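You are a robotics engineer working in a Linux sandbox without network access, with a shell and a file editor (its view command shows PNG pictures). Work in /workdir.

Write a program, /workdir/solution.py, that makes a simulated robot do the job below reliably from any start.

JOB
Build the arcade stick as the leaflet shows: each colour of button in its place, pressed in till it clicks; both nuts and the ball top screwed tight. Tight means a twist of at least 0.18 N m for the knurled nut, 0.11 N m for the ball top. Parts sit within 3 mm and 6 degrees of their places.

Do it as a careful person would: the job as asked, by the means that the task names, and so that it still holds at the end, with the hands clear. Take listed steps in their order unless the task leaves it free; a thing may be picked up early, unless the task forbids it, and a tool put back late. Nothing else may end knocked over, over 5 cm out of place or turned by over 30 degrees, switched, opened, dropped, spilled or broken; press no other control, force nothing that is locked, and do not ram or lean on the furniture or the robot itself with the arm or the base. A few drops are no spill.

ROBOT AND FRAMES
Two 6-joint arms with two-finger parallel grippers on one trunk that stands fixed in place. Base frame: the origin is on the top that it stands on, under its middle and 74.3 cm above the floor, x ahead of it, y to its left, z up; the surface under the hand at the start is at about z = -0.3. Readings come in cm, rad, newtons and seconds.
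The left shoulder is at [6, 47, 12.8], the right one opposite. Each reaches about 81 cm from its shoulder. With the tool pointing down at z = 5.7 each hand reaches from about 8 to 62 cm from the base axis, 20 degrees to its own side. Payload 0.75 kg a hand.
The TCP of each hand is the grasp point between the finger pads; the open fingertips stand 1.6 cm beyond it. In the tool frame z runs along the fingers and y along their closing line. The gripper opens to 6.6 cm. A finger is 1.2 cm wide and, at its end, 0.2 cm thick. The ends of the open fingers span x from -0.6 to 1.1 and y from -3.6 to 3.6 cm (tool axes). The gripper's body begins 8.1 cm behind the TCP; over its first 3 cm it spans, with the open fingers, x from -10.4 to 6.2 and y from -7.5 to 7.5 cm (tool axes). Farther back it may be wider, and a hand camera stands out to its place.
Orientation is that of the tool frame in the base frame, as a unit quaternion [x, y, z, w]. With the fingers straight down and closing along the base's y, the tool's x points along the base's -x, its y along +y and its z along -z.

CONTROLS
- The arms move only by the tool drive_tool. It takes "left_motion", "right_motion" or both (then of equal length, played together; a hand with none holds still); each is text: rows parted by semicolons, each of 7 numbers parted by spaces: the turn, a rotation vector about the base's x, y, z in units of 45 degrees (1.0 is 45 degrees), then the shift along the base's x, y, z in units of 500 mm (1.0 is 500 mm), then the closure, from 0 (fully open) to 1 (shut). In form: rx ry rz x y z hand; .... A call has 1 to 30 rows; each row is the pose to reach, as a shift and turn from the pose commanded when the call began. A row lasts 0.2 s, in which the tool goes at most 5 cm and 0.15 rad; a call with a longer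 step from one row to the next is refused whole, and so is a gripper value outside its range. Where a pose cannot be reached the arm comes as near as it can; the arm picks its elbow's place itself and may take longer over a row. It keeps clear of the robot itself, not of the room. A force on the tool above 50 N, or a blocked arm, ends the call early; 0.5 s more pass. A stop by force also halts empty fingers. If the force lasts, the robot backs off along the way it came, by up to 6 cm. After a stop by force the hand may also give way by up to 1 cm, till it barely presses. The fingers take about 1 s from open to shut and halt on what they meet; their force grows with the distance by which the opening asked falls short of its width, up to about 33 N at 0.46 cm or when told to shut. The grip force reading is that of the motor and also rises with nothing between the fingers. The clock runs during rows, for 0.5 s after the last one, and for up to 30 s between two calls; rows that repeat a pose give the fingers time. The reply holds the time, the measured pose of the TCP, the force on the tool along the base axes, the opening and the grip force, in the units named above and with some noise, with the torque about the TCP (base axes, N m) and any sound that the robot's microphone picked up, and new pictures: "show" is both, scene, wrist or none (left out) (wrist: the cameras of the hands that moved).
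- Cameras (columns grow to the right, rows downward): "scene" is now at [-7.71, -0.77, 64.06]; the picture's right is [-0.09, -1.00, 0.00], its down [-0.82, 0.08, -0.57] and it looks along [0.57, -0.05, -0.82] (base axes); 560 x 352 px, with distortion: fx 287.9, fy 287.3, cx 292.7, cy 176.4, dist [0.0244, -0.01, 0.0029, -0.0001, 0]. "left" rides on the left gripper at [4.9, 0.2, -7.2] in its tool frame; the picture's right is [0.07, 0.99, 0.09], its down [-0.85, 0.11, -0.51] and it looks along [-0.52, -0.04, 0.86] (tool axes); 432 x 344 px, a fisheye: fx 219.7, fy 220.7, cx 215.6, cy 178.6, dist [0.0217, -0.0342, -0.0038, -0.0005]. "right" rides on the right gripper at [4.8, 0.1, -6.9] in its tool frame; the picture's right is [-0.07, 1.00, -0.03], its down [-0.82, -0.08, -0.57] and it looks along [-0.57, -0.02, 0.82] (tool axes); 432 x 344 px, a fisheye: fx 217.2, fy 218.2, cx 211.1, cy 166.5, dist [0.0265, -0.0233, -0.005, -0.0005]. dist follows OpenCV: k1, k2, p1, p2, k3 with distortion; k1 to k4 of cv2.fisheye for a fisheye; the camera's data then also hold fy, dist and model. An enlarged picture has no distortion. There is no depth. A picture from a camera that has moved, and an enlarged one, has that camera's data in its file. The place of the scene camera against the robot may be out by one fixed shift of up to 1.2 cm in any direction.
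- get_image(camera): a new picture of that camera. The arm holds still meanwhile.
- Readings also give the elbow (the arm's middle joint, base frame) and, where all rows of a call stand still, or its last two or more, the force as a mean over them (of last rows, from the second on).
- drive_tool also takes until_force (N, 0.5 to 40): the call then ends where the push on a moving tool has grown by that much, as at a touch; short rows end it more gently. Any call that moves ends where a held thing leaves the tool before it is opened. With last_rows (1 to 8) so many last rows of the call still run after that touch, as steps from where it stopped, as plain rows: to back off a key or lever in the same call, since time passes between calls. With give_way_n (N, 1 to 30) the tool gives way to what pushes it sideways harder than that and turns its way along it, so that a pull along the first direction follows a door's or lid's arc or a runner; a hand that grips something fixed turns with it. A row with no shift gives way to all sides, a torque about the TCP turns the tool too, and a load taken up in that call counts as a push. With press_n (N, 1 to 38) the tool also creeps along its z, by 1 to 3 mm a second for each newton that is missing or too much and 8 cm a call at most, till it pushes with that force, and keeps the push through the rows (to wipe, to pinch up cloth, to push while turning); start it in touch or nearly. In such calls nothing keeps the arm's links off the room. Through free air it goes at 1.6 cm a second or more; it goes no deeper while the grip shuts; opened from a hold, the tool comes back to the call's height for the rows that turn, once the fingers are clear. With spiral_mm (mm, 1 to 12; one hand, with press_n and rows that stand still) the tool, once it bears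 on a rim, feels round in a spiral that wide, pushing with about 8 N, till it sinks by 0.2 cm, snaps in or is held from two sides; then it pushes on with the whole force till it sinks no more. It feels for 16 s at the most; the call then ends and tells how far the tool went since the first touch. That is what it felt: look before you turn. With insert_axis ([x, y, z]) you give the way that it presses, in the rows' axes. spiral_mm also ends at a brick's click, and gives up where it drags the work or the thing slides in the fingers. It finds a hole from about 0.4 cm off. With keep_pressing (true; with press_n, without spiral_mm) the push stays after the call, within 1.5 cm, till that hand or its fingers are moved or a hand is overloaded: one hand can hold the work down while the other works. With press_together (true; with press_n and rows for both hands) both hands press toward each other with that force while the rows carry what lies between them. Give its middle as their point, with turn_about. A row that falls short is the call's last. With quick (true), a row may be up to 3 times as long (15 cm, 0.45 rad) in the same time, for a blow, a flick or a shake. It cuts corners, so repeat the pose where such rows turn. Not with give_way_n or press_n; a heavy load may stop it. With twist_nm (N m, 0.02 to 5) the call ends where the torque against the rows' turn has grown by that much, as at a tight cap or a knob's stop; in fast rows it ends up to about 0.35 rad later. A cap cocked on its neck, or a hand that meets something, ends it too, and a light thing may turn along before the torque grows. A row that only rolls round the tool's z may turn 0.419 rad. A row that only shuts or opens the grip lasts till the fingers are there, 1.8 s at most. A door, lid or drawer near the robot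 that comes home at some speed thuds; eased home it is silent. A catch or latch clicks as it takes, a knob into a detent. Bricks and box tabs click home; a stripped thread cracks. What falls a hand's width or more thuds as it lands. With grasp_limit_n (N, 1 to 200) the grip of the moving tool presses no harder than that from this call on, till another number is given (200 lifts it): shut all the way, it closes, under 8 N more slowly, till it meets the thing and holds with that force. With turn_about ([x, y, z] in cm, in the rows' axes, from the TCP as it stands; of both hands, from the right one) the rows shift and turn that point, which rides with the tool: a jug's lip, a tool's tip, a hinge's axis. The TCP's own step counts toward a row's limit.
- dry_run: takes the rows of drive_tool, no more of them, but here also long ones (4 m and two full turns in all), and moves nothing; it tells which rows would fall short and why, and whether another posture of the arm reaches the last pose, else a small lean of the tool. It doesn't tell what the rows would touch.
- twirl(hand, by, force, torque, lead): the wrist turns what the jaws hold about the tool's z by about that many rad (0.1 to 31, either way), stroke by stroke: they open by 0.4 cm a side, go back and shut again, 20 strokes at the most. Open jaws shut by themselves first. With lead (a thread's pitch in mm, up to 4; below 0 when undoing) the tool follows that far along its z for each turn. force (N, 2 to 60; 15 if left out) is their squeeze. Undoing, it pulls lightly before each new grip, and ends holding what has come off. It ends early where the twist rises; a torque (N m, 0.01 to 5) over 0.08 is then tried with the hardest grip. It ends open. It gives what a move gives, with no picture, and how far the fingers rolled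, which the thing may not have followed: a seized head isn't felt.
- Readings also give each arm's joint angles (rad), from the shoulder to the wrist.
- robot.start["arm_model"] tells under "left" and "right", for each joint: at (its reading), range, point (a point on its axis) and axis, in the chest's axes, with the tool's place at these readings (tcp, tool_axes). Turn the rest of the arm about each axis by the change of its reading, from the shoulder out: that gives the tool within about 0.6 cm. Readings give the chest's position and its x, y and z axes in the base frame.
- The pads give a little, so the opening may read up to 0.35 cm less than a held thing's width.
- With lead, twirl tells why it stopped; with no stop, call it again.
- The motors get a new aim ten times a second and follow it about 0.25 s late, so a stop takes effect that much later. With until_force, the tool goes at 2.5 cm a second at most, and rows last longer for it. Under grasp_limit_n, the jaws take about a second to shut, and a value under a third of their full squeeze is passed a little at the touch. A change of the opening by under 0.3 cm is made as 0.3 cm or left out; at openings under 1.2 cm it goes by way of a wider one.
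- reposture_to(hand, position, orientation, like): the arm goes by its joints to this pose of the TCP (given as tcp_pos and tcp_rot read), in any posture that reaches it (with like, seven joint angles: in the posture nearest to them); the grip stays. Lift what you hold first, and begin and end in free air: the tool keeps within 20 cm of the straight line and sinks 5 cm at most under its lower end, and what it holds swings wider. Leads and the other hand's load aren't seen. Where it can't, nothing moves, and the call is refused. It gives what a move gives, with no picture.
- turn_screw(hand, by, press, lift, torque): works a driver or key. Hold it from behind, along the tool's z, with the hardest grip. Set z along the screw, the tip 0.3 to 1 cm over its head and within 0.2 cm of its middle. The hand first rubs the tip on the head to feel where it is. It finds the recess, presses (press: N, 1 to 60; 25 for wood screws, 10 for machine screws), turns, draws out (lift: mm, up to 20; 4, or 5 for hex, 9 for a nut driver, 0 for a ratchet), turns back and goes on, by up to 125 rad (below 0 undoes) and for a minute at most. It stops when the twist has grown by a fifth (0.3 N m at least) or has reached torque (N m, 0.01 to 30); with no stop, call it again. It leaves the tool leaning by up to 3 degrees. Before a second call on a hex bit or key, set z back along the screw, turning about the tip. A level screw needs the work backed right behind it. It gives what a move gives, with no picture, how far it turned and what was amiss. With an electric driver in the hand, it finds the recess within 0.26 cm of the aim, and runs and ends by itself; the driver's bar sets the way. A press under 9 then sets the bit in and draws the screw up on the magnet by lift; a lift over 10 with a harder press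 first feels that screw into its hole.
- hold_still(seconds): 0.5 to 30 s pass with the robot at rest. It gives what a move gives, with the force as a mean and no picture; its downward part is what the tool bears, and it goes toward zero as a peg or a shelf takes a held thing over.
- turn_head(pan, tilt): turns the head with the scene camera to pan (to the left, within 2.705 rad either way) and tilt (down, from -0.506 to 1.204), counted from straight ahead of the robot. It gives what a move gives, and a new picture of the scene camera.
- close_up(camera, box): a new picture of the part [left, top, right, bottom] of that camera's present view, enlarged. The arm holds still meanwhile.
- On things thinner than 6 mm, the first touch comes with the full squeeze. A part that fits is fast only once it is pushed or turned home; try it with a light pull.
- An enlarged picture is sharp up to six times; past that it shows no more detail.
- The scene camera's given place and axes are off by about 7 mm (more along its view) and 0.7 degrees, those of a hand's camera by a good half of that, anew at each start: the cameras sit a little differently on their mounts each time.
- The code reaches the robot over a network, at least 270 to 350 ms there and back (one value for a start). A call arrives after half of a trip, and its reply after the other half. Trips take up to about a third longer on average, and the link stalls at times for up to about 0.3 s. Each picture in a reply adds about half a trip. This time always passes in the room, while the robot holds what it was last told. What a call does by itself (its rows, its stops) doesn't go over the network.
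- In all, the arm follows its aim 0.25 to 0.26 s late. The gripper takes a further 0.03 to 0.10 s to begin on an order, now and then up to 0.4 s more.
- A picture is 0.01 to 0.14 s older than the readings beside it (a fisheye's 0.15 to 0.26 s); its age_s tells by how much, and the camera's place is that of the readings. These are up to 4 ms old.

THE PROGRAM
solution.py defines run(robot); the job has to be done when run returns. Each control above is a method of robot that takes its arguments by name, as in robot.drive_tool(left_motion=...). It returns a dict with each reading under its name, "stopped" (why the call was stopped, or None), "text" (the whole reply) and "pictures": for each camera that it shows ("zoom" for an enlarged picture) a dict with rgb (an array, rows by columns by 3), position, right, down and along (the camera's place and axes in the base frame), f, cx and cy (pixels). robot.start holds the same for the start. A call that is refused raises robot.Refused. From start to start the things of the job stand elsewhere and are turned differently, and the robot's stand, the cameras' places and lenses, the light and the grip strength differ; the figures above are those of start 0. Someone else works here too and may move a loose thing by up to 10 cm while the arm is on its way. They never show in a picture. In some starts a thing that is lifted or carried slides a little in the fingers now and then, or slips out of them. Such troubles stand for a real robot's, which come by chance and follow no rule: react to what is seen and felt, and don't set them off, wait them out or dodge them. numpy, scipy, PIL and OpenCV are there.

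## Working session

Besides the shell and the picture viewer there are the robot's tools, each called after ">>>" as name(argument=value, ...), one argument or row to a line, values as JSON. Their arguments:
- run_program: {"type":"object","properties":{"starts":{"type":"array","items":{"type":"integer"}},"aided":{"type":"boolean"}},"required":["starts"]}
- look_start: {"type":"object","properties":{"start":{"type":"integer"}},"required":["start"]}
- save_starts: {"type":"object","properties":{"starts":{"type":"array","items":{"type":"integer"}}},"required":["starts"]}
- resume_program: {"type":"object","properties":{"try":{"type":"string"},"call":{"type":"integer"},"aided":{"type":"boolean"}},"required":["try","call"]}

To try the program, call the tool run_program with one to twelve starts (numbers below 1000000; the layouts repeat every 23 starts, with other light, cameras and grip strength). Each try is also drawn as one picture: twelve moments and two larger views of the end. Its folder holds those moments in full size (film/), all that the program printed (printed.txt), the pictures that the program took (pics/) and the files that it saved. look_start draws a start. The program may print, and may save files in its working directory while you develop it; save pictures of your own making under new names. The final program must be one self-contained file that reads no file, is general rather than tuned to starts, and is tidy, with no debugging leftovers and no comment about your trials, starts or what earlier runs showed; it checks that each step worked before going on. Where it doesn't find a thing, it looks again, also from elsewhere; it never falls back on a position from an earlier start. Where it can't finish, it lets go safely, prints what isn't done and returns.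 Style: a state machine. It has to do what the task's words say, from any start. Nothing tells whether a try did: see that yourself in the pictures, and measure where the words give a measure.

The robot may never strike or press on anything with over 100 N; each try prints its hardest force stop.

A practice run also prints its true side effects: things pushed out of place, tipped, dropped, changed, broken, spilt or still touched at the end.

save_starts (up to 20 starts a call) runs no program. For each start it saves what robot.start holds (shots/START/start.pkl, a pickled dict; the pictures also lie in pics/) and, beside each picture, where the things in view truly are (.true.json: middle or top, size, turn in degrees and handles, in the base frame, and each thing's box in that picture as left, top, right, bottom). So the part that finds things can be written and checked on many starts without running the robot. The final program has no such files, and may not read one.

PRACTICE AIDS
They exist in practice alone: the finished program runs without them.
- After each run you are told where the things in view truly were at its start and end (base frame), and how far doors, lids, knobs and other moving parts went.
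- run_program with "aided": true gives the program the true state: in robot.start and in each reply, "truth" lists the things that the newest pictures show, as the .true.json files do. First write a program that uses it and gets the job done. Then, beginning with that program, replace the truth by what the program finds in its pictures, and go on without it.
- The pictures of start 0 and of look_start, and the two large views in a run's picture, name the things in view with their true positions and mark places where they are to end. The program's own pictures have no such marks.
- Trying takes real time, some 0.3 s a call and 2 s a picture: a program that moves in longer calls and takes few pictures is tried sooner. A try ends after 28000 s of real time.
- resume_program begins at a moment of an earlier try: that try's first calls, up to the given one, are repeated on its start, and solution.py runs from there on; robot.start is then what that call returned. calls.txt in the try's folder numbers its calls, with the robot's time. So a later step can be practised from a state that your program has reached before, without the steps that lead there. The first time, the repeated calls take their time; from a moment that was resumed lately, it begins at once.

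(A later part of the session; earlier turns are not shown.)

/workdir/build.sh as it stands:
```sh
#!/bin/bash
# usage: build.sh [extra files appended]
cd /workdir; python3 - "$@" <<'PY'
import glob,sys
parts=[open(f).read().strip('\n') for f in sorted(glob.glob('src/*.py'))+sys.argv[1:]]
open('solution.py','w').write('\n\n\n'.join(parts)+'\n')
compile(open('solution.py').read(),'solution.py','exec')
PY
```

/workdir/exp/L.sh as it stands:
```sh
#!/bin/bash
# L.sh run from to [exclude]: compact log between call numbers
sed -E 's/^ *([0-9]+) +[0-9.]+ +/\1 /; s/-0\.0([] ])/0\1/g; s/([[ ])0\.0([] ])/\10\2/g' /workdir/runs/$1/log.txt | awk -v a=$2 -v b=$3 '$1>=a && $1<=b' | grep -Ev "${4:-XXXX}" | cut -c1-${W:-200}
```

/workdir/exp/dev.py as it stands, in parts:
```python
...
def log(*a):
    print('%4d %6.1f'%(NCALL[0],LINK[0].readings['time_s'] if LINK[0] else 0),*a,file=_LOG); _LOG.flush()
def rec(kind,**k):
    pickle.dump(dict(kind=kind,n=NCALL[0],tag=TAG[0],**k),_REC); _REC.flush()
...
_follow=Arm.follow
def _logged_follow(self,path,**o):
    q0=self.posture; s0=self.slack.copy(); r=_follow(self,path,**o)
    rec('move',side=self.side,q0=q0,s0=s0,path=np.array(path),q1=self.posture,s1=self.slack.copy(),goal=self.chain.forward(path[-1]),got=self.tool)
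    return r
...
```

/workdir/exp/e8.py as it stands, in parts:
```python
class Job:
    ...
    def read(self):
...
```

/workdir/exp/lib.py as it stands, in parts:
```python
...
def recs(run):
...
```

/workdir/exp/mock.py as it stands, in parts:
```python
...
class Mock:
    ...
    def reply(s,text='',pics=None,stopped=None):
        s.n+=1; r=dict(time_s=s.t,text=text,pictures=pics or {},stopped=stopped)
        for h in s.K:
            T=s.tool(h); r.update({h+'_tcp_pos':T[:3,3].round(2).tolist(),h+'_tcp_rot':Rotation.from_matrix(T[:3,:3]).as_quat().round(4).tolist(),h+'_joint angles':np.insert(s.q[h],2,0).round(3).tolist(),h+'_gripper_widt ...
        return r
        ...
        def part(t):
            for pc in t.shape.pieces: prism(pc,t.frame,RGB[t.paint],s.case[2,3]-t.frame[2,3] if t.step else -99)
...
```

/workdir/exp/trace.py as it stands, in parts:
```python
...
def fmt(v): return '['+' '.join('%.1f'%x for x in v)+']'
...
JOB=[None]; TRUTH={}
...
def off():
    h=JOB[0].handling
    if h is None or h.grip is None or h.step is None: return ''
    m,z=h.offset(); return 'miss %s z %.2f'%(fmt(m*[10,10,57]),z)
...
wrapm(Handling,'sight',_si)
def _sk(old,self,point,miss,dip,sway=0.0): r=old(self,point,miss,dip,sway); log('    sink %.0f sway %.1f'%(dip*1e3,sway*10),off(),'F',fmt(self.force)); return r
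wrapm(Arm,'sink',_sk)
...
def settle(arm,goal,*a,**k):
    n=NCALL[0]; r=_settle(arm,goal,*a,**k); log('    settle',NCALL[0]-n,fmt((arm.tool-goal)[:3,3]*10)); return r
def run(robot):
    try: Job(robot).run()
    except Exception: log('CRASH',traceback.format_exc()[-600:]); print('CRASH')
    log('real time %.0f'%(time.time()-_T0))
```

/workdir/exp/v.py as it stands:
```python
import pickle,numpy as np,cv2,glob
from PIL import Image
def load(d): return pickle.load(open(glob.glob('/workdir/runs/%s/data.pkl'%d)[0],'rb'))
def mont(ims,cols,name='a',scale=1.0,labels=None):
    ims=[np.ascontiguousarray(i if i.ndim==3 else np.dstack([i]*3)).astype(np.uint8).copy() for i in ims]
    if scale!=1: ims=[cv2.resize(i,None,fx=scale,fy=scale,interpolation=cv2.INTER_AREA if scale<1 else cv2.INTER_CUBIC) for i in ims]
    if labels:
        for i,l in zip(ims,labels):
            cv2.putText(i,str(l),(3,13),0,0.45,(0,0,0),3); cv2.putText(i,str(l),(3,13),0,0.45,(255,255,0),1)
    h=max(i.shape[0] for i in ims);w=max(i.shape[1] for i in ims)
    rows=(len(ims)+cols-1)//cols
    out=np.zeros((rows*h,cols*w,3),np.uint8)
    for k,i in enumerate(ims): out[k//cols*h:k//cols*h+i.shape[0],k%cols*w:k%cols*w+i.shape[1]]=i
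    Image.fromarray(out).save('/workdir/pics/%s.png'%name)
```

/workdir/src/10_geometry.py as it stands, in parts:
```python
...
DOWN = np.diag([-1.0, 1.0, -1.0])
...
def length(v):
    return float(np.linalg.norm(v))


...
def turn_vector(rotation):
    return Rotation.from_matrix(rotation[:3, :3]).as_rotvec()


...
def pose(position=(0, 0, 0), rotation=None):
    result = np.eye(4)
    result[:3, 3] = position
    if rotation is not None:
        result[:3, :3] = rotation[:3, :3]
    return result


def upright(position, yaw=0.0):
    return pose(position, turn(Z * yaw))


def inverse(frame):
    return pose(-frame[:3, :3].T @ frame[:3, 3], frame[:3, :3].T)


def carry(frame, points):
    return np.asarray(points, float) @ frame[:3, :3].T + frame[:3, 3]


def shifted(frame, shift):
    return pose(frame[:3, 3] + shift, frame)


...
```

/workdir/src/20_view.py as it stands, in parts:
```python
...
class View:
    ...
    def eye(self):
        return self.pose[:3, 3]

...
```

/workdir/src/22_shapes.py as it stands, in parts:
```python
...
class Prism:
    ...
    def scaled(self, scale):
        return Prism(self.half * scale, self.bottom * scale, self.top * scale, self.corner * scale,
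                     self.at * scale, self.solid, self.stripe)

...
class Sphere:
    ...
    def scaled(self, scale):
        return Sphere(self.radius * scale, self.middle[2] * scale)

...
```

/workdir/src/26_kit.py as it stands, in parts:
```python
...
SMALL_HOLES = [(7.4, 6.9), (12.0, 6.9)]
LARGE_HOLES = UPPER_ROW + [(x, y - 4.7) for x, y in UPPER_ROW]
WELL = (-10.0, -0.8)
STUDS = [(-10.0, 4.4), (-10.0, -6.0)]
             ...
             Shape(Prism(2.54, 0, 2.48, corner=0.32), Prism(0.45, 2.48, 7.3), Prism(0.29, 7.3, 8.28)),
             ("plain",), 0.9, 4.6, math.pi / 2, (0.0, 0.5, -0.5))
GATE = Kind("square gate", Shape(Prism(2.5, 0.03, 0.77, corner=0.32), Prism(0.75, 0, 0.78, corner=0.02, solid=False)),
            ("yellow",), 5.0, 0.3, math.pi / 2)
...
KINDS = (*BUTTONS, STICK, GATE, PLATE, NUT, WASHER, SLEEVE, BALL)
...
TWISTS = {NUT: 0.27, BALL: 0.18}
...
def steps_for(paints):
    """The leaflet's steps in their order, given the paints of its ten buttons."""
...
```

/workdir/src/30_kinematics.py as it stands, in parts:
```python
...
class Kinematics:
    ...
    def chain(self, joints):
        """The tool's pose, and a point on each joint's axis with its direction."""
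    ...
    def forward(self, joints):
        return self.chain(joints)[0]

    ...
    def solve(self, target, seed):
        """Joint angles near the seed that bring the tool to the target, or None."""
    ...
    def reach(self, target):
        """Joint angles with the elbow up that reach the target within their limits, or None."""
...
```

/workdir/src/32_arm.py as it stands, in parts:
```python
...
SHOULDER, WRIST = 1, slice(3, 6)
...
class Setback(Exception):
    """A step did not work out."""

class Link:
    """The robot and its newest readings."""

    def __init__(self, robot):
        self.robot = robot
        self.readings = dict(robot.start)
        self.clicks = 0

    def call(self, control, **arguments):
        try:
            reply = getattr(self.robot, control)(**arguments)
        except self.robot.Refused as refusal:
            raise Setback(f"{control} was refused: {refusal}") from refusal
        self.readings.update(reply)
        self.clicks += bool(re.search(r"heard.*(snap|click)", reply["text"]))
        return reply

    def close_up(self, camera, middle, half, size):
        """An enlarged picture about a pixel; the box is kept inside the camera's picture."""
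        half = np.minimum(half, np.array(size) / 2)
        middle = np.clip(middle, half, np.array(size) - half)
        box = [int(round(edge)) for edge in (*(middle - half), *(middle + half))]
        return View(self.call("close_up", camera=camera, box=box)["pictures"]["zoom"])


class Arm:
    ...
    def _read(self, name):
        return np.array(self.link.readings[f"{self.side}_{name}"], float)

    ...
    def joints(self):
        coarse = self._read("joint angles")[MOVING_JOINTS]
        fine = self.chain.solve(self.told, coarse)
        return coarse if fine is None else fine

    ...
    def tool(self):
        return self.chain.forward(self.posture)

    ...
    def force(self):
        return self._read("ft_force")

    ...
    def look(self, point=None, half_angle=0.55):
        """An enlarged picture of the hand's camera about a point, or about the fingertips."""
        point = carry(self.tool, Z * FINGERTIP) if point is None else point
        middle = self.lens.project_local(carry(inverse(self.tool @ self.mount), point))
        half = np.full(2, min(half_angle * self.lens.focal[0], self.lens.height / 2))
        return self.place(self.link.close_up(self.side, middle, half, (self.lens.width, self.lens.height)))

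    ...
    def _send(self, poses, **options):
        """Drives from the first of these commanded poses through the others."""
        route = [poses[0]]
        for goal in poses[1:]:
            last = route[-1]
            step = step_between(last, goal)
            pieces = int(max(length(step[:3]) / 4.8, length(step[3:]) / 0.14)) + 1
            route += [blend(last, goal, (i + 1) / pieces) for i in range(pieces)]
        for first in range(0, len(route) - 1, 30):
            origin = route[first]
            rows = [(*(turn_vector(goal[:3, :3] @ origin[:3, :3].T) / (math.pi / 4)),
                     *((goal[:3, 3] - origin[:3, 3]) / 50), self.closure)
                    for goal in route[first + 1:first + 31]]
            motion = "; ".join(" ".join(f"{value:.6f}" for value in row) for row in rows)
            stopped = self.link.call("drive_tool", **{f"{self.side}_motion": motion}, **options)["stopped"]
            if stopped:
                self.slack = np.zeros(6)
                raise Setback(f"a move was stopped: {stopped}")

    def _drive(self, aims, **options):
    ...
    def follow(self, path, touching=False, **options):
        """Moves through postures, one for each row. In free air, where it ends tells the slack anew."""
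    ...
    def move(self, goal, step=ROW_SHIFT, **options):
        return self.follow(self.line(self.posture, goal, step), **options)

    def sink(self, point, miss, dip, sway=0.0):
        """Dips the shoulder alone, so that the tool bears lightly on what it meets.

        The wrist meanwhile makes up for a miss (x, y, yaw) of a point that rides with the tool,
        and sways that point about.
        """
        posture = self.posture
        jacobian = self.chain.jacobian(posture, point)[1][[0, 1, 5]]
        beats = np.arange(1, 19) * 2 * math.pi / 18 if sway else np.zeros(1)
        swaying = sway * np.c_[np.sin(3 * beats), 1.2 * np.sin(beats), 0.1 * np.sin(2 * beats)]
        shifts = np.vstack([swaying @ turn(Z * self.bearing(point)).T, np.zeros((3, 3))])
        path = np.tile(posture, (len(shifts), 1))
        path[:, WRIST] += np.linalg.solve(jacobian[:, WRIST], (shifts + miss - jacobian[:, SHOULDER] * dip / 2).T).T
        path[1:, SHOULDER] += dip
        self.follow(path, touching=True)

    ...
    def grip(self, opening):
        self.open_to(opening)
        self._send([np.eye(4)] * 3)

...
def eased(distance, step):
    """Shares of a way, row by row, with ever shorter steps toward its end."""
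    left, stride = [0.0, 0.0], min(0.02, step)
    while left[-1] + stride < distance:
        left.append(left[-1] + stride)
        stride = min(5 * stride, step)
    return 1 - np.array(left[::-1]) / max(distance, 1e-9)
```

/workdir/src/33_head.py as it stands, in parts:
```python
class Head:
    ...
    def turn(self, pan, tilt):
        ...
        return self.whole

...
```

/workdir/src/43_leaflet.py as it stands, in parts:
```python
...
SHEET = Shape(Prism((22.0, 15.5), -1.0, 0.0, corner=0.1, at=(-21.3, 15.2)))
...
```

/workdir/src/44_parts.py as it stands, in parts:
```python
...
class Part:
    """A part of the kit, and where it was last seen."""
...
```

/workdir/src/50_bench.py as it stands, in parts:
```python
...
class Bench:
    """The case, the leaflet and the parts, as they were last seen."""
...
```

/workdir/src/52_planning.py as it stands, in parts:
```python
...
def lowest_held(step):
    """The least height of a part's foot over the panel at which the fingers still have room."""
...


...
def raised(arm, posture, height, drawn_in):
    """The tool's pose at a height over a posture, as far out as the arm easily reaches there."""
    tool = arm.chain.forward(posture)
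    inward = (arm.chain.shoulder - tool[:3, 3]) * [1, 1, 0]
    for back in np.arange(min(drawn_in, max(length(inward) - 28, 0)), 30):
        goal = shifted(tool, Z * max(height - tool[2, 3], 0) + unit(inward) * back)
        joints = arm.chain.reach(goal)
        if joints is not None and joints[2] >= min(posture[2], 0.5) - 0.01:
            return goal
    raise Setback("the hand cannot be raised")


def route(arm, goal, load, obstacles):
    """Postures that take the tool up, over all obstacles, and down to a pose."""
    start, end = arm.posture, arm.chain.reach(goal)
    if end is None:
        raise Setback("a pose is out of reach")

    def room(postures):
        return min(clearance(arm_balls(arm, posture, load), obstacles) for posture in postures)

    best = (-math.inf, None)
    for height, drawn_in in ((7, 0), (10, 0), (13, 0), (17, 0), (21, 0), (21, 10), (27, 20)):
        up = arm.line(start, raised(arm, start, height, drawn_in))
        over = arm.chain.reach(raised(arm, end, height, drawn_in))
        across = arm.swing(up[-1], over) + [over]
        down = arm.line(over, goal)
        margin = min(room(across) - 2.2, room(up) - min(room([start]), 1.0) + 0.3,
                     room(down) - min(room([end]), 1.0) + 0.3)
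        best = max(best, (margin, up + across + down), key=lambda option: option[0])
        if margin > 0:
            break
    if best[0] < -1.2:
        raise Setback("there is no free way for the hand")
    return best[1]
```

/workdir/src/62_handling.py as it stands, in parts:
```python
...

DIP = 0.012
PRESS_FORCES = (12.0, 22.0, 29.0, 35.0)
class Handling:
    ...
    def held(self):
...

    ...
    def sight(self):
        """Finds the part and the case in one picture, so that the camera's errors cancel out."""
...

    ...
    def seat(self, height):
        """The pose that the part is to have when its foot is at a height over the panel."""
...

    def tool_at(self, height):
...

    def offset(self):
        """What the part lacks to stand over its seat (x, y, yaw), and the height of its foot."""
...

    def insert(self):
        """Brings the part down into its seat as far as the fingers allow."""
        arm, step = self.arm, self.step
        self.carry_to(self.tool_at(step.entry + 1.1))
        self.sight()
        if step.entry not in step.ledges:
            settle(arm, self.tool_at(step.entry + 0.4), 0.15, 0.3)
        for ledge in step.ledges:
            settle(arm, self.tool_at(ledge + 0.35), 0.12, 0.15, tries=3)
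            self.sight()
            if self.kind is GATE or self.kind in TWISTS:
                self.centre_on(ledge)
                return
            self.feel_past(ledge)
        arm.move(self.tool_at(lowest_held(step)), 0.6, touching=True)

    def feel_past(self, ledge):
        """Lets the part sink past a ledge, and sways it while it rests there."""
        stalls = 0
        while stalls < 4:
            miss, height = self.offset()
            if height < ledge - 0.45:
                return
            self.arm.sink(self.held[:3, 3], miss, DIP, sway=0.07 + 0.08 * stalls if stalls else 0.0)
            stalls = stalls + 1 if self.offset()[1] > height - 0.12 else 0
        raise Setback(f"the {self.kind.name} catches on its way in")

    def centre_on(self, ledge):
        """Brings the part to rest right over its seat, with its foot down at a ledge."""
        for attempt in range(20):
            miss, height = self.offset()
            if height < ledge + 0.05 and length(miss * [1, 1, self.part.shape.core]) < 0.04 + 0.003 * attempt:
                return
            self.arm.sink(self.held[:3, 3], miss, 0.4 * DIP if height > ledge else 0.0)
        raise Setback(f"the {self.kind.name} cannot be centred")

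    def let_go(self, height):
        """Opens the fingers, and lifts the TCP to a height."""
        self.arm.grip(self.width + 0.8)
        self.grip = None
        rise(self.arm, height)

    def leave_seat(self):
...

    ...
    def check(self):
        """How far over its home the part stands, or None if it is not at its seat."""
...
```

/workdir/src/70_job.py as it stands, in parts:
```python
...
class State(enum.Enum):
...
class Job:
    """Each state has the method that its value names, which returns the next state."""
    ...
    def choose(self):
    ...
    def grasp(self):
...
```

View /workdir/pics/a.png

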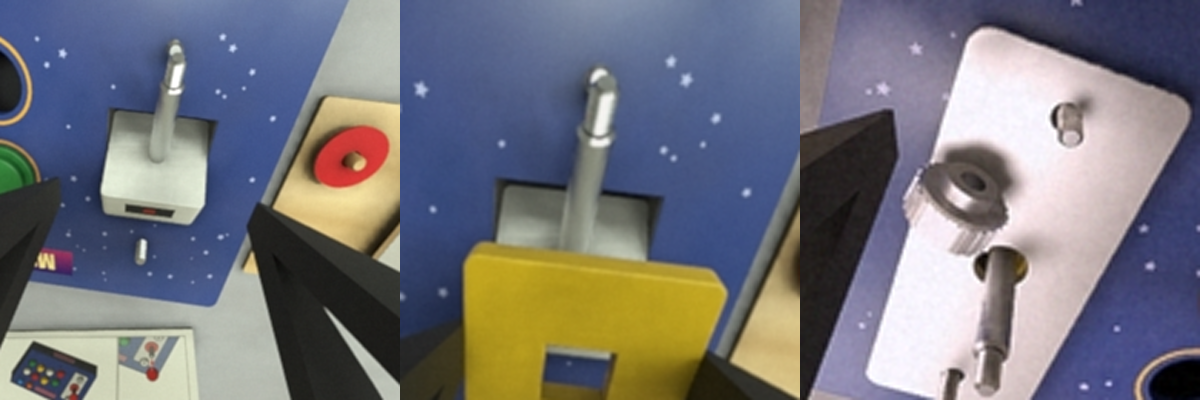

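```bash
cd /workdir && python3 - <<'EOF'
p='src/32_arm.py'; s=open(p).read()
s=s.replace('''    left, stride = [0.0, 0.0], min(0.02, step)''','''    left, stride = [0.0, 0.0], min(0.04, step)''').replace("min(5 * stride, step)","min(2.4 * stride, step)")
s=s.replace("def sink(self, point, miss, dip, sway=0.0):","def sink(self, point, miss, dip, sway=0.0, touching=True):").replace('''        path[1:, SHOULDER] += dip
        self.follow(path, touching=True)''','''        path[1:, SHOULDER] += dip
        self.follow(path, touching)''')
s=s.replace('''            stopped = self.link.call("drive_tool", **{f"{self.side}_motion": motion}, **options)["stopped"]
            if stopped:
                self.slack = np.zeros(6)
                raise Setback(f"a move was stopped: {stopped}")
''','''            reply = self.link.call("drive_tool", **{f"{self.side}_motion": motion}, **options)
            if reply["stopped"]:
                self.slack = np.zeros(6)
                raise Stopped(f"a move was stopped: {reply['stopped']}")
''')
s=s.replace('''class Link:''','''class Stopped(Setback):
    """The robot ended a move early."""


class Link:''')
open(p,'w').write(s)
p='src/26_kit.py'; s=open(p).read()
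s=s.replace('("plain",), 0.9, 4.6, math.pi / 2, (0.0, 0.5, -0.5))','("plain",), 5.05, 1.3, math.pi / 2)')
open(p,'w').write(s)
p='src/52_planning.py'; s=open(p).read()
s=s.replace('''        joints = arm.chain.reach(goal)
        if joints is not None and joints[2]''','''        joints = arm.chain.solve(goal, posture)
        if joints is not None and joints[2]''')
s=s.replace("over = arm.chain.reach(raised(arm, end, height, drawn_in))","over = arm.chain.solve(raised(arm, end, height, drawn_in), end)")
open(p,'w').write(s)
p='src/62_handling.py'; s=open(p).read()
s=s.replace("DIP = 0.012","DIP = 0.006")
a=s.index('        for ledge in step.ledges:'); b=s.index('    def let_go(')
s=s[:a]+'''        for ledge in step.ledges:
            if self.offset()[1] > ledge + 0.7:
                settle(arm, self.tool_at(ledge + 0.4), 0.2, 0.2, tries=3)
                self.sight()
            if self.kind is GATE:
                self.centre_over(ledge, tries=20)
                return
            self.centre_over(ledge, tries=4)
            self.feel_past(ledge)
        if self.kind not in TWISTS:
            arm.move(self.tool_at(lowest_held(step)), 0.6, touching=True)

    def centre_over(self, ledge, tries):
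        """Brings the part to rest right over its seat, with its foot all but down at a ledge."""
        for attempt in range(tries):
            miss, height = self.offset()
            centred = length(miss * [1, 1, self.part.shape.core]) < 0.04 + 0.002 * attempt
            if height < ledge + (0.12 if centred else -0.12):
                return
            self.arm.sink(self.held[:3, 3], miss, DIP * np.clip((height - ledge - 0.08) / 0.3, 0, 1), touching=False)

    def feel_past(self, ledge):
        """Lets the part sink past a ledge, and sways it while it rests there."""
        stalls = 0
        while stalls < 7:
            miss, height = self.offset()
            if height < ledge - 0.4:
                return
            self.arm.sink(self.held[:3, 3], miss, DIP * min(1 + 0.3 * stalls, 2), 0.05 * stalls * (stalls > 1))
            stalls = stalls + 1 if self.offset()[1] > height - 0.08 else 0
        raise Setback(f"the {self.kind.name} catches on its way in")

'''+s[b:]
open(p,'w').write(s)
p='exp/trace.py'; s=open(p).read()
s=s.replace("def _sk(old,self,point,miss,dip,sway=0.0): r=old(self,point,miss,dip,sway); log('    sink %.0f sway %.1f'%(dip*1e3,sway*10),off(),'F',fmt(self.force)); return r",
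"def _sk(old,self,point,miss,dip,sway=0.0,touching=True): r=old(self,point,miss,dip,sway,touching); log('    %s %.0f'%('sink' if touching else 'trim',dip*1e3)+(' sway %.1f'%(sway*10) if sway else ''),off(),'F %.0f'%self.force[2]); return r")
open(p,'w').write(s)
EOF
cat > exp/mkresume.py <<'EOF'
"""mkresume.py run call -> exp/resume.py (append last in the build)"""
import sys,pickle,base64,zlib,numpy as np
from lib import recs
run,n=sys.argv[1],int(sys.argv[2]); R=recs(run); S=[r for r in R if r['kind']=='snap' and r['n']==n][-1]
st=[r for r in R if r['kind']=='start0']
st=st[0]['start'] if st else pickle.load(open('/workdir/shots/%s/start.pkl'%run.split('start')[1],'rb'))
for p in st['pictures'].values(): p['rgb']=np.zeros_like(p['rgb'])
blob=base64.b64encode(zlib.compress(pickle.dumps((st,S)))).decode()
open('/workdir/exp/resume.py','w').write('''import base64,zlib
def restore(robot):
    st,S=pickle.loads(zlib.decompress(base64.b64decode(%r))); now=robot.start; robot.start=st; j=Job(robot); j.link.readings.update(now); LINK[0]=j.link; JOB[0]=j
    for a,v in zip(j.arms,S['arms']): a.offsets,a.mount_error,a.slack,a.closure=v
    j.head.shift,j.head.twist=S['head']; b=j.bench=Bench(j.arms,S['case'],S['scale']); b.table=S['table']; b.fixtures.append((SHEET.scaled(S['sheet'][0]),S['sheet'][1]))
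    K={k.name:k for k in KINDS}; b.loose=[Part(K[k],p,b.shapes[K[k]],f,m) for k,p,f,m in S['loose']]
    def step(k,p,place):
        s=[s for s in steps_for(['x']*10) if s.kind.name==k and s.place==place][0]; s.paint=p; return s
    j.steps=[step(*s) for s in S['steps']]
    for s in S['fitted']: s=step(*s); b.fitted[s]=inverse(b.case)@b.seat(s)
    j.head.turn(0,1.0); rec('start0',start=st); rec('cal',fix=np.eye(4),case=b.case,scale=b.scale)
    return j
def run(robot):
    try:
        j=restore(robot); j.find_case=lambda: State.CHOOSE
        experiment(j) if 'experiment' in globals() else j.run()
    except Exception: log('CRASH',traceback.format_exc()[-600:]); print('CRASH')
'''%blob)
EOF
python3 - <<'EOF'
p='/workdir/exp/trace.py'; s=open(p).read()
s=s.replace("    try: Job(robot).run()","    rec('start0',start=dict(robot.start))\n    try: Job(robot).run()")
open(p,'w').write(s)
EOF
cat > exp/e10.py <<'EOF'
def tru(j,h):
    h.arm.look(); T=j.link.readings['truth']; seat=h.seat(0)[:3,3]
    return [(t['name'][:4],t['yaw'],t['foot_top_z'][0],t['tilt']) for t in T if 'case' in t['name'] or (t['name']==h.kind.name and length((t['centre']-seat)[:2])<2.5)]
def roll(arm,by,step,**o):
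    n=int(abs(by)/step)+1; z=arm.chain.forward(arm.joints+arm.slack)[:3,2]; q=arm.joints
    rows=[(*(z*by*min(i+1,n)/n/(math.pi/4)),0,0,0,arm.closure) for i in range(min(n+2,30))]
    r=arm.link.call('drive_tool',**{arm.side+'_motion':'; '.join(' '.join('%.6f'%v for v in row) for row in rows)},**o)
    if r['stopped']: arm.slack=np.zeros(6)
    else: arm.slack[:5]-=(arm.joints-q)[:5]
    log('   roll %.2f got %.2f'%(by,(arm.joints-q)[5]),'Mz',arm._read('moment')[2],'F',fmt(arm.force),'tool',fmt((arm.tool[:3,3]+arm.tool[:3,2]-JOB[0].handling.seat(0)[:3,3])*10)); return r
def experiment(j):
    a=j.arms[0]; log(a.chain.limits)
    def dry(T):
        c=a.chain.forward(a.joints+a.slack); q=a.chain.reach(T)
        if q is None: return '?'
        P=[a.chain.forward(x) for x in np.linspace(a.joints,a.chain.solve(shifted(T,Z*8+X*8),q),5)[1:]]+[T]
        rows=[(*(turn_vector(g[:3,:3]@c[:3,:3].T)/(math.pi/4)),*((g-c)[:3,3]/50),0.4) for g in P]
        try: t=j.link.robot.dry_run(left_motion='; '.join(' '.join('%.5f'%v for v in r) for r in rows))['text']
        except j.link.robot.Refused as e: t='refused '+str(e)
        rec('dry',T=T,text=t); return 'R' if 'refused' in t else 'X' if 'body' in t else '.'
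    for b,r in((-.75,12),(-.75,14),(-.75,17),(0,12),(0,15),(-1.5,13)):
        log('dry',b,r,' '.join(''.join(dry(pose(a.chain.shoulder*[1,1,0]+turn(Z*b)@[r,0,1.6],turn(Z*b)@turn(Y*lean)@turn(Z*ro)@DOWN)) for ro in(-2.4,-1.6,-.8,0,.8,1.6,2.4)) for lean in(0,.2,.4)))
    for x,y in((1.5,9.4),(8,6),(10,0),(-3,11)):
        log('dry',x,y,' '.join(''.join(dry(pose([x,y,1.6],turn(Z*-1.5)@turn(-Y*lean)@turn(Z*ro)@DOWN)) for ro in(-2.4,-1.6,-.8,0,.8,1.6,2.4)) for lean in(0,.2)))
    j.choose(); j.grasp(); j.insert(); h=j.handling; arm=h.arm
    for i in range(4): arm.sink(h.held[:3,3],h.offset()[0]*0,.01)
    log(tru(j,h))
    for s in range(14):
        r=roll(arm,2.4-arm.joints[5] if s else min(2.4-arm.joints[5],3.5),.2,twist_nm=.1); log(tru(j,h))
        if r['stopped'] and s: break
        arm.grip(h.width+.8); roll(arm,-2.4-arm.joints[5],.4)
        p=carry(arm.tool,Z); arm.sink(p,np.r_[(h.seat(0)[:3,3]-p)[:2],0],0.0,touching=False); arm.grip(0); log('   open',arm.opening)
        arm.sink(carry(arm.tool,Z),np.zeros(3),.004)
    arm.grip(h.width+.8); roll(arm,-1.0-arm.joints[5],.4); arm.grip(0)
    for i in range(16):
        roll(arm,.04 if i<10 else .1,.02); log(tru(j,h))
    h.leave_seat(); h.check()
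EOF
cd exp; python3 mkresume.py 015_start12 218; cd ..; ./build.sh exp/dev.py exp/trace.py exp/e10.py exp/resume.py; python3 - <<'EOF'
import pickle
st=pickle.load(open('/workdir/shots/12/start.pkl','rb')); m=st['arm_model']['left']; print(m['range'],m['axis'][6],m['tool_axes'])
EOF
```

```text
[[-3.05433, 3.05433], [-1.81514, 1.22173], [0.0, 0.0], [0.03491, 3.10669], [-3.05433, 3.05433], [-1.8326, 2.19911], [-3.05433, 3.05433]] [0.0076, -0.0051, 1.0] [[-1.0, -0.0004, 0.0068], [-0.0003, 1.0, 0.0051], [-0.0068, 0.0051, -1.0]]
```

```bash
cd /workdir && sed -i 's/roll(arm,2.4-arm.joints\[5\] if s else min(2.4-arm.joints\[5\],3.5)/roll(arm,2.4+arm.joints[5]/; s/roll(arm,-2.4-arm.joints\[5\],.4)/roll(arm,-2.4+arm.joints[5],.4)/; s/roll(arm,-1.0-arm.joints\[5\],.4)/roll(arm,-1.0+arm.joints[5],.4)/' exp/e10.py; ./build.sh exp/dev.py exp/trace.py exp/e10.py exp/resume.py; grep -n "^ *21[6-9]" runs/015_start12/calls.txt
```

```text
216:216 420.6 s drive_tool
217:217 421.8 s drive_tool
218:218 422.2 s close_up
219:219 429.0 s drive_tool
```

>>> resume_program(
  try="015_start12",
  call=218,
  aided=true,
)

```text
start 12: the program ran to its end; ended at 512 s after 194 calls; force stops 0; side effects: as nut is still touched; picture: runs/016_start12/film.png
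truly, at the start (base frame, cm): arcade stick case middle [34.3, 8.6, 3.2], turned -77.0 degrees; joystick unit middle [7.0, 20.1, 3.8], turned -104.0 degrees; square gate middle [48.7, 25.1, 0.2], turned -168.0 degrees; mounting plate middle [33.2, 38.4, 1.6], turned -82.0 degrees; dust washer middle [30.5, 30.0, 1.3], turned -82.0 degrees; shaft sleeve middle [58.0, 34.8, 1.2], turned -105.0 degrees; knurled nut middle [36.5, 48.0, 0.5], turned -38.0 degrees; knurled nut middle [16.9, 31.8, 0.5], turned -170.0 degrees; ball top middle [31.1, 54.5, 1.4], turned -33.0 degrees; large arcade button middle [55.1, -14.8, 1.2], turned -17.0 degrees; large arcade button middle [31.1, -28.1, 1.2], turned -129.0 degrees; large arcade button middle [46.4, -27.9, 1.2], turned -83.0 degrees; large arcade button middle [28.6, -14.8, 1.2], turned 77.0 degrees; large arcade button middle [51.3, -5.5, 1.2], turned 16.0 degrees; large arcade button middle [22.0, -33.6, 1.2], turned -161.0 degrees; large arcade button middle [48.5, -18.1, 1.2], turned 68.0 degrees
truly, at the end (base frame, cm): arcade stick case middle [34.3, 8.6, 3.2], turned -77.0 degrees; joystick unit middle [31.3, 17.8, 5.5], turned -77.0 degrees; square gate middle [31.4, 17.8, 4.4], turned 103.0 degrees; mounting plate middle [31.4, 17.7, 5.0], turned -77.0 degrees; dust washer middle [30.5, 30.0, 1.3], turned -82.0 degrees; shaft sleeve middle [58.0, 34.8, 1.2], turned -105.0 degrees; knurled nut middle [36.3, 19.0, 7.6], turned -69.0 degrees; knurled nut middle [16.9, 31.8, 0.5], turned -170.0 degrees; ball top middle [31.1, 54.5, 1.4], turned -33.0 degrees; large arcade button middle [55.1, -14.8, 1.2], turned -17.0 degrees; large arcade button middle [31.1, -28.1, 1.2], turned -129.0 degrees; large arcade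 button middle [46.4, -27.9, 1.2], turned -83.0 degrees; large arcade button middle [28.6, -14.8, 1.2], turned 77.0 degrees; large arcade button middle [51.3, -5.5, 1.2], turned 16.0 degrees; large arcade button middle [22.0, -33.6, 1.2], turned -161.0 degrees; large arcade button middle [48.5, -18.1, 1.2], turned 68.0 degrees
CRASH
```

```bash
cd /workdir && grep "dry" runs/016_start12/log.txt | cut -c12-; exp/L.sh 016_start12 2 100 "case|settle"| tail -22; tail -4 runs/016_start12/log.txt
```

```text
 dry -0.75 12 .XXXXXX .XXXXXX .XX.XXX
 dry -0.75 14 .XX.XXX .XX.XXX .XX.XXX
 dry -0.75 17 .XX.XX. ....... .......
 dry 0 12 XXXXXXX XXXXXXX XXX.XXX
 dry 0 15 XXX.XXX XXX.XXX .......
 dry -1.5 13 ..XXXXX ..X.XXX ..X.XXX
 dry 1.5 9.4 ..XXXX. ....XX.
 dry 8 6 ..XXX.. ..X.X..
 dry 10 0 ...X... ...X..X
 dry -3 11 ..XX... .......
3 hover 0.85 [0.8 1.4 -4.3 -0.1 -0.1 0]
8 held 0.83 [-1.1 0.5 3.5 0 -1.2 0] open 2.20/2.36
10 held 0.96 [-0.5 0 0.4 0.1 0.8 0] open 2.20/2.36
10 sight miss [1.9 -0.8 0] z 2.53 TRUE [-2.3 0.9] z [7.2, 8.7] tilt 2
12 held 0.96 [0 -0.1 0.1 0.2 0.3 0] open 2.20/2.36
12 sight miss [0 -0.6 0] z 2.13 TRUE [-0.3 0.9] z [6.9, 8.3] tilt 1
12 CRASH                  ~~^^^^^^^^^^^^^^^^^
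    self.follow(path, touching)
    ~~~~~~~~~~~^^^^^^^^^^^^^^^^
TypeError: _logged_follow() takes 2 positional arguments but 3 were given
```

```bash
cd /workdir/exp && python3 - <<'EOF'
from lib import *
R=[r for r in recs('016_start12') if r['kind']=='dry']
for i in (0,1,3,47,126+3,126+14+3,126+28+3,126+28+13): print(R[i]['T'][:2,3],repr(R[i]['text'][:420]))
EOF
cd ..; sed -i 's/def _logged_follow(self,path,\*\*o):/def _logged_follow(self,path,*a,**o):/; s/r=_follow(self,path,\*\*o)/r=_follow(self,path,*a,**o)/' exp/dev.py
python3 - <<'EOF'
p='/workdir/exp/e10.py'; s=open(p).read(); a=s.index("    a=j.arms[0]"); b=s.index("    j.choose()"); open(p,'w').write(s[:a]+s[b:])
EOF
./build.sh exp/dev.py exp/trace.py exp/e10.py exp/resume.py
```

```text
[14.79 38.81] 'left hand would fall short: row 4, 5 (row 4: joint 6 at its end (1 is at the shoulder); short by 0.6 cm and 0.559 rad; no clear posture reaches the last pose from here)'
[14.79 38.81] "left hand would fall short: row 5 (row 5: the arm would meet the robot's body; short by 7.1 cm and 0.0 rad; no clear posture reaches the last pose from here)"
[14.79 38.81] "left hand would fall short: row 5 (row 5: the arm would meet the robot's body; short by 2.1 cm and 0.0 rad; no clear posture reaches the last pose from here; it does with the tool turned by [-0.017, 0.524, -0.017] rad about the base axes)"
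[18.45 35.4 ] "left hand would fall short: row 5 (row 5: the arm would meet the robot's body; short by 1.0 cm and 0.0 rad; no clear posture reaches the last pose from here; it does with the tool turned by [-0.017, 0.262, 0.0] rad about the base axes)"
[1.5 9.4] "left hand would fall short: row 5 (row 5: the arm would meet the robot's body; short by 1.3 cm and 0.0 rad; no clear posture reaches the last pose from here; it does with the tool turned by [-0.017, 0.262, 0.0] rad about the base axes)"
[8. 6.] "left hand would fall short: row 5 (row 5: the arm would meet the robot's body; short by 0.5 cm and 0.0 rad; no clear posture reaches the last pose from here; it does with the tool turned by [-0.017, 0.262, 0.0] rad about the base axes)"
[10.  0.] "left hand would fall short: row 5 (row 5: the arm would meet the robot's body; short by 0.5 cm and 0.0 rad; no clear posture reaches the last pose from here; it does with the tool turned by [-0.017, 0.262, 0.0] rad about the base axes)"
[10.  0.] "left hand would fall short: row 5 (row 5: the arm would meet the robot's body; short by 0.4 cm and 0.0 rad; no clear posture reaches the last pose from here; it does with the tool turned by [-0.209, 0.157, -0.035] rad about the base axes)"
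```

>>> resume_program(
  try="015_start12",
  call=218,
  aided=true,
)

```text
start 12: the program ran to its end; ended at 557 s after 78 calls; force stops 0; side effects: the hand isn't clear of as unit; picture: runs/017_start12/film.png
truly, at the start (base frame, cm): arcade stick case middle [34.3, 8.6, 3.2], turned -77.0 degrees; joystick unit middle [7.0, 20.1, 3.8], turned -104.0 degrees; square gate middle [48.7, 25.1, 0.2], turned -168.0 degrees; mounting plate middle [33.2, 38.4, 1.6], turned -82.0 degrees; dust washer middle [30.5, 30.0, 1.3], turned -82.0 degrees; shaft sleeve middle [58.0, 34.8, 1.2], turned -105.0 degrees; knurled nut middle [36.5, 48.0, 0.5], turned -38.0 degrees; knurled nut middle [16.9, 31.8, 0.5], turned -170.0 degrees; ball top middle [31.1, 54.5, 1.4], turned -33.0 degrees; large arcade button middle [55.1, -14.8, 1.2], turned -17.0 degrees; large arcade button middle [31.1, -28.1, 1.2], turned -129.0 degrees; large arcade button middle [46.4, -27.9, 1.2], turned -83.0 degrees; large arcade button middle [28.6, -14.8, 1.2], turned 77.0 degrees; large arcade button middle [51.3, -5.5, 1.2], turned 16.0 degrees; large arcade button middle [22.0, -33.6, 1.2], turned -161.0 degrees; large arcade button middle [48.5, -18.1, 1.2], turned 68.0 degrees
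truly, at the end (base frame, cm): arcade stick case middle [34.3, 8.6, 3.2], turned -77.0 degrees; joystick unit middle [31.3, 17.9, 5.5], turned -77.0 degrees; square gate middle [31.4, 17.8, 4.4], turned 103.0 degrees; mounting plate middle [31.3, 17.8, 5.0], turned -78.0 degrees; dust washer middle [30.5, 30.0, 1.3], turned -82.0 degrees; shaft sleeve middle [58.0, 34.8, 1.2], turned -105.0 degrees; knurled nut middle [36.3, 19.0, 6.5], turned 138.0 degrees; knurled nut middle [16.9, 31.8, 0.5], turned -170.0 degrees; ball top middle [31.1, 54.5, 1.4], turned -33.0 degrees; large arcade button middle [55.1, -14.8, 1.2], turned -17.0 degrees; large arcade button middle [31.1, -28.1, 1.2], turned -129.0 degrees; large arcade button middle [46.4, -27.9, 1.2], turned -83.0 degrees; large arcade button middle [28.6, -14.8, 1.2], turned 77.0 degrees; large arcade button middle [51.3, -5.5, 1.2], turned 16.0 degrees; large arcade button middle [22.0, -33.6, 1.2], turned -161.0 degrees; large arcade button middle [48.5, -18.1, 1.2], turned 68.0 degrees
```

```bash
cd /workdir && exp/L.sh 017_start12 13 100 "case|settle" | sed "s/('arca', //; s/, 0), ('knur',/ |/; s/\.0,/,/g" | W=330 awk '{ if ($2 ~ /^\[/) {$1=""; printf " %s",$0} else printf "\n%s",$0}'; grep ">>" runs/017_start12/log.txt | head -2 | cut -c1-500
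```

```text
13 trim 2 miss [-0.1 -0.5 0] z 1.93 F 1
14 trim 1 miss [-1.2 0.5 0] z 1.89 F -1
15 sink 6 miss [-0.7 1.1 0] z 1.83 F 2
16 sink 8 miss [0.2 0.2 0] z 1.70 F 3
17 sink 6 miss [-1.0 1.1 0] z 1.57 F 3
18 sink 6 miss [-0.4 0.5 0] z 1.38 F 1
19 sink 10 miss [-0.5 0.5 0] z 1.09 F 4
20 sink 10 miss [-0.5 0.6 0] z 1.09 F 8
21 sink 10 miss [-0.5 0.6 0] z 1.09 F 9
22 sink 10 miss [-0.5 0.6 0] z 1.09 F 9  [-77, -0.2 | -68, 5.9, 0)]
24 roll 2.64 got -2.64 Mz 0.08 F [-10.3 9.3 7.8] tool [-1.8 -0.5 17.6]  [-77, -0.2 | 140, 5.9, 0)]
27 roll -4.81 got 4.83 Mz -0.05 F [-7.7 6.3 -0.7] tool [0.5 -0.8 13.2]
28 trim 0 miss [1.2 -2.2 0] z 1.45 F -0
29 open 2.32
30 sink 4 miss [0.7 -2.3 0] z 1.44 F 10
31 roll 4.82 got -4.80 Mz 0.08 F [-4.0 2.8 10.3] tool [-2.7 0.1 17.0]  [-77, -0.2 | -129, 5.8, 0)]
34 roll -4.78 got 4.77 Mz 0.04 F [1.2 -2.2 1.7] tool [-1.1 -1.0 13.6]
35 trim 0 miss [2.2 0.9 0] z 0.55 F 0
36 open 2.2
37 sink 4 miss [1.2 0.3 0] z 0.55 F 8
38 >> drive_tool ['stopped in row 4 (left hand): the torque grew by the amount asked; the commanded pose is now the measured one']
38 roll 4.79 got -0.53 Mz -0.04 F [0.8 0 2.7] tool [-1.2 -0.8 13.0]  [-77, -0.2 | -158, 5.8, 0)]
41 roll 0.87 got -0.87 Mz 0 F [-6.6 5.7 -1.6] tool [-2.3 -0.4 14.2]
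43 roll 0.04 got -0.04 Mz 0.03 F [-8.1 8.5 0.2] tool [-2.6 -0.1 14.3]  [-77, -0.2 | -161, 5.8, 0)]
45 roll 0.04 got -0.04 Mz 0.06 F [-7.8 6.5 -0.5] tool [-2.6 0 14.2]  [-77, -0.2 | -164, 5.8, 0)]
47 roll 0.04 got -0.04 Mz 0 F [-7.1 6.5 -0.2] tool [-2.6 0.1 14.2]  [-77, -0.2 | -167, 5.8, 0)]
49 roll 0.04 got -0.04 Mz 0.03 F [-4.9 3.9 0.4] tool [-2.6 0.1 14.3]  [-77, -0.2 | -169, 5.8, 0)]
51 roll 0.04 got -0.04 Mz 0.01 F [-7.5 6.1 0] tool [-2.6 0.2 14.2]  [-77, -0.2 | -171, 5.8, 0)]
53 roll 0.04 got -0.04 Mz 0.01 F [-6.5 7.3 -0.4] tool [-2.6 0.3 14.2]  [-77, -0.2 | -174, 5.8, 0)]
55 roll 0.04 got -0.04 Mz 0.11 F [-2.9 3.0 -1.0] tool [-2.6 0.3 14.2]  [-77, -0.2 | -176, 5.8, 0)]
57 roll 0.04 got -0.04 Mz 0.1 F [-4.3 4.9 0] tool [-2.6 0.4 14.2]  [-77, -0.2 | -179, 5.8, 0)]
59 roll 0.04 got -0.05 Mz -0.02 F [-7.2 8.2 0] tool [-2.5 0.5 14.1]  [-77, -0.2 | 178, 5.8, 0)]
61 roll 0.04 got -0.03 Mz 0.02 F [-7.1 6.8 0.4] tool [-2.5 0.7 14.0]  [-77, -0.2 | 175, 5.8, 0)]
63 roll 0.10 got -0.10 Mz 0.03 F [-7.4 6.1 -1.0] tool [-2.5 0.7 14.0]  [-77, -0.2 | 169, 5.8, 0)]
65 roll 0.10 got -0.10 Mz 0.03 F [-9.4 9.9 0.2] tool [-2.4 1.0 14.1]  [-77, -0.2 | 163, 5.8, 0)]
67 roll 0.10 got -0.09 Mz 0.06 F [-5.4 6.3 -0.1] tool [-2.2 1.1 14.1]  [-77, -0.2 | 157, 5.8, 0)]
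69 roll 0.10 got -0.10 Mz 0.07 F [-6.3 7.0 0.5] tool [-2.1 1.3 14.3]  [-77, -0.2 | 151, 5.8, 0)]
71 roll 0.10 got -0.10 Mz 0.09 F [-6.5 6.3 0.5] tool [-1.9 1.3 14.5]  [-77, -0.2 | 144, 5.8, 0)]
73 roll 0.10 got -0.10 Mz 0.07 F [-6.6 6.9 -0.6] tool [-1.7 1.5 14.6]  [-77, -0.2 | 138, 5.8, 0)]
74 release miss [3.0 -3.5 0] z 0.68
78 CHECK 0.52 panel z 4.79 TRUE [-0.2 0.9] z [5.8, 7.1] tilt 0  38  504.4   >> drive_tool ['stopped in row 4 (left hand): the torque grew by the amount asked; the commanded pose is now the measured one']
```

```bash
cd /workdir/exp && python3 - <<'EOF'
from lib import *
import json
out=[]
for N in range(20):
    T=json.load(open(glob.glob('/workdir/shots/%d/pics/*scene.true.json'%N)[0]))['things']; c=[t for t in T if 'case' in t['name']][0]; s=max(c['size'][:2])/32
    F=upright([*c['centre'][:2],0],math.radians(c['yaw']))
    d=lambda p:min(length(carry(F,np.r_[p,0]*s)[:2]-[6,y]) for y in(47,-47))
    out.append('%d:%.0f/%.0f/%.0f s%.2f'%(N,max(map(d,STUDS)),d(WELL),max(map(d,SMALL_HOLES+LARGE_HOLES)),s))
print('  '.join(out))
EOF
```

```text
0:56/52/49 s1.04  1:54/51/44 s1.07  2:48/44/59 s0.99  3:48/45/62 s1.01  4:45/47/56 s0.93  5:57/54/49 s0.97  6:47/45/53 s1.00  7:57/55/47 s1.07  8:58/55/54 s1.04  9:55/52/46 s1.02  10:59/56/53 s1.08  11:55/52/50 s0.97  12:41/39/59 s0.96  13:45/40/58 s1.04  14:51/48/54 s0.97  15:55/52/46 s1.00  16:45/41/56 s1.07  17:51/48/54 s0.99  18:47/44/60 s0.93  19:47/42/62 s0.97
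```

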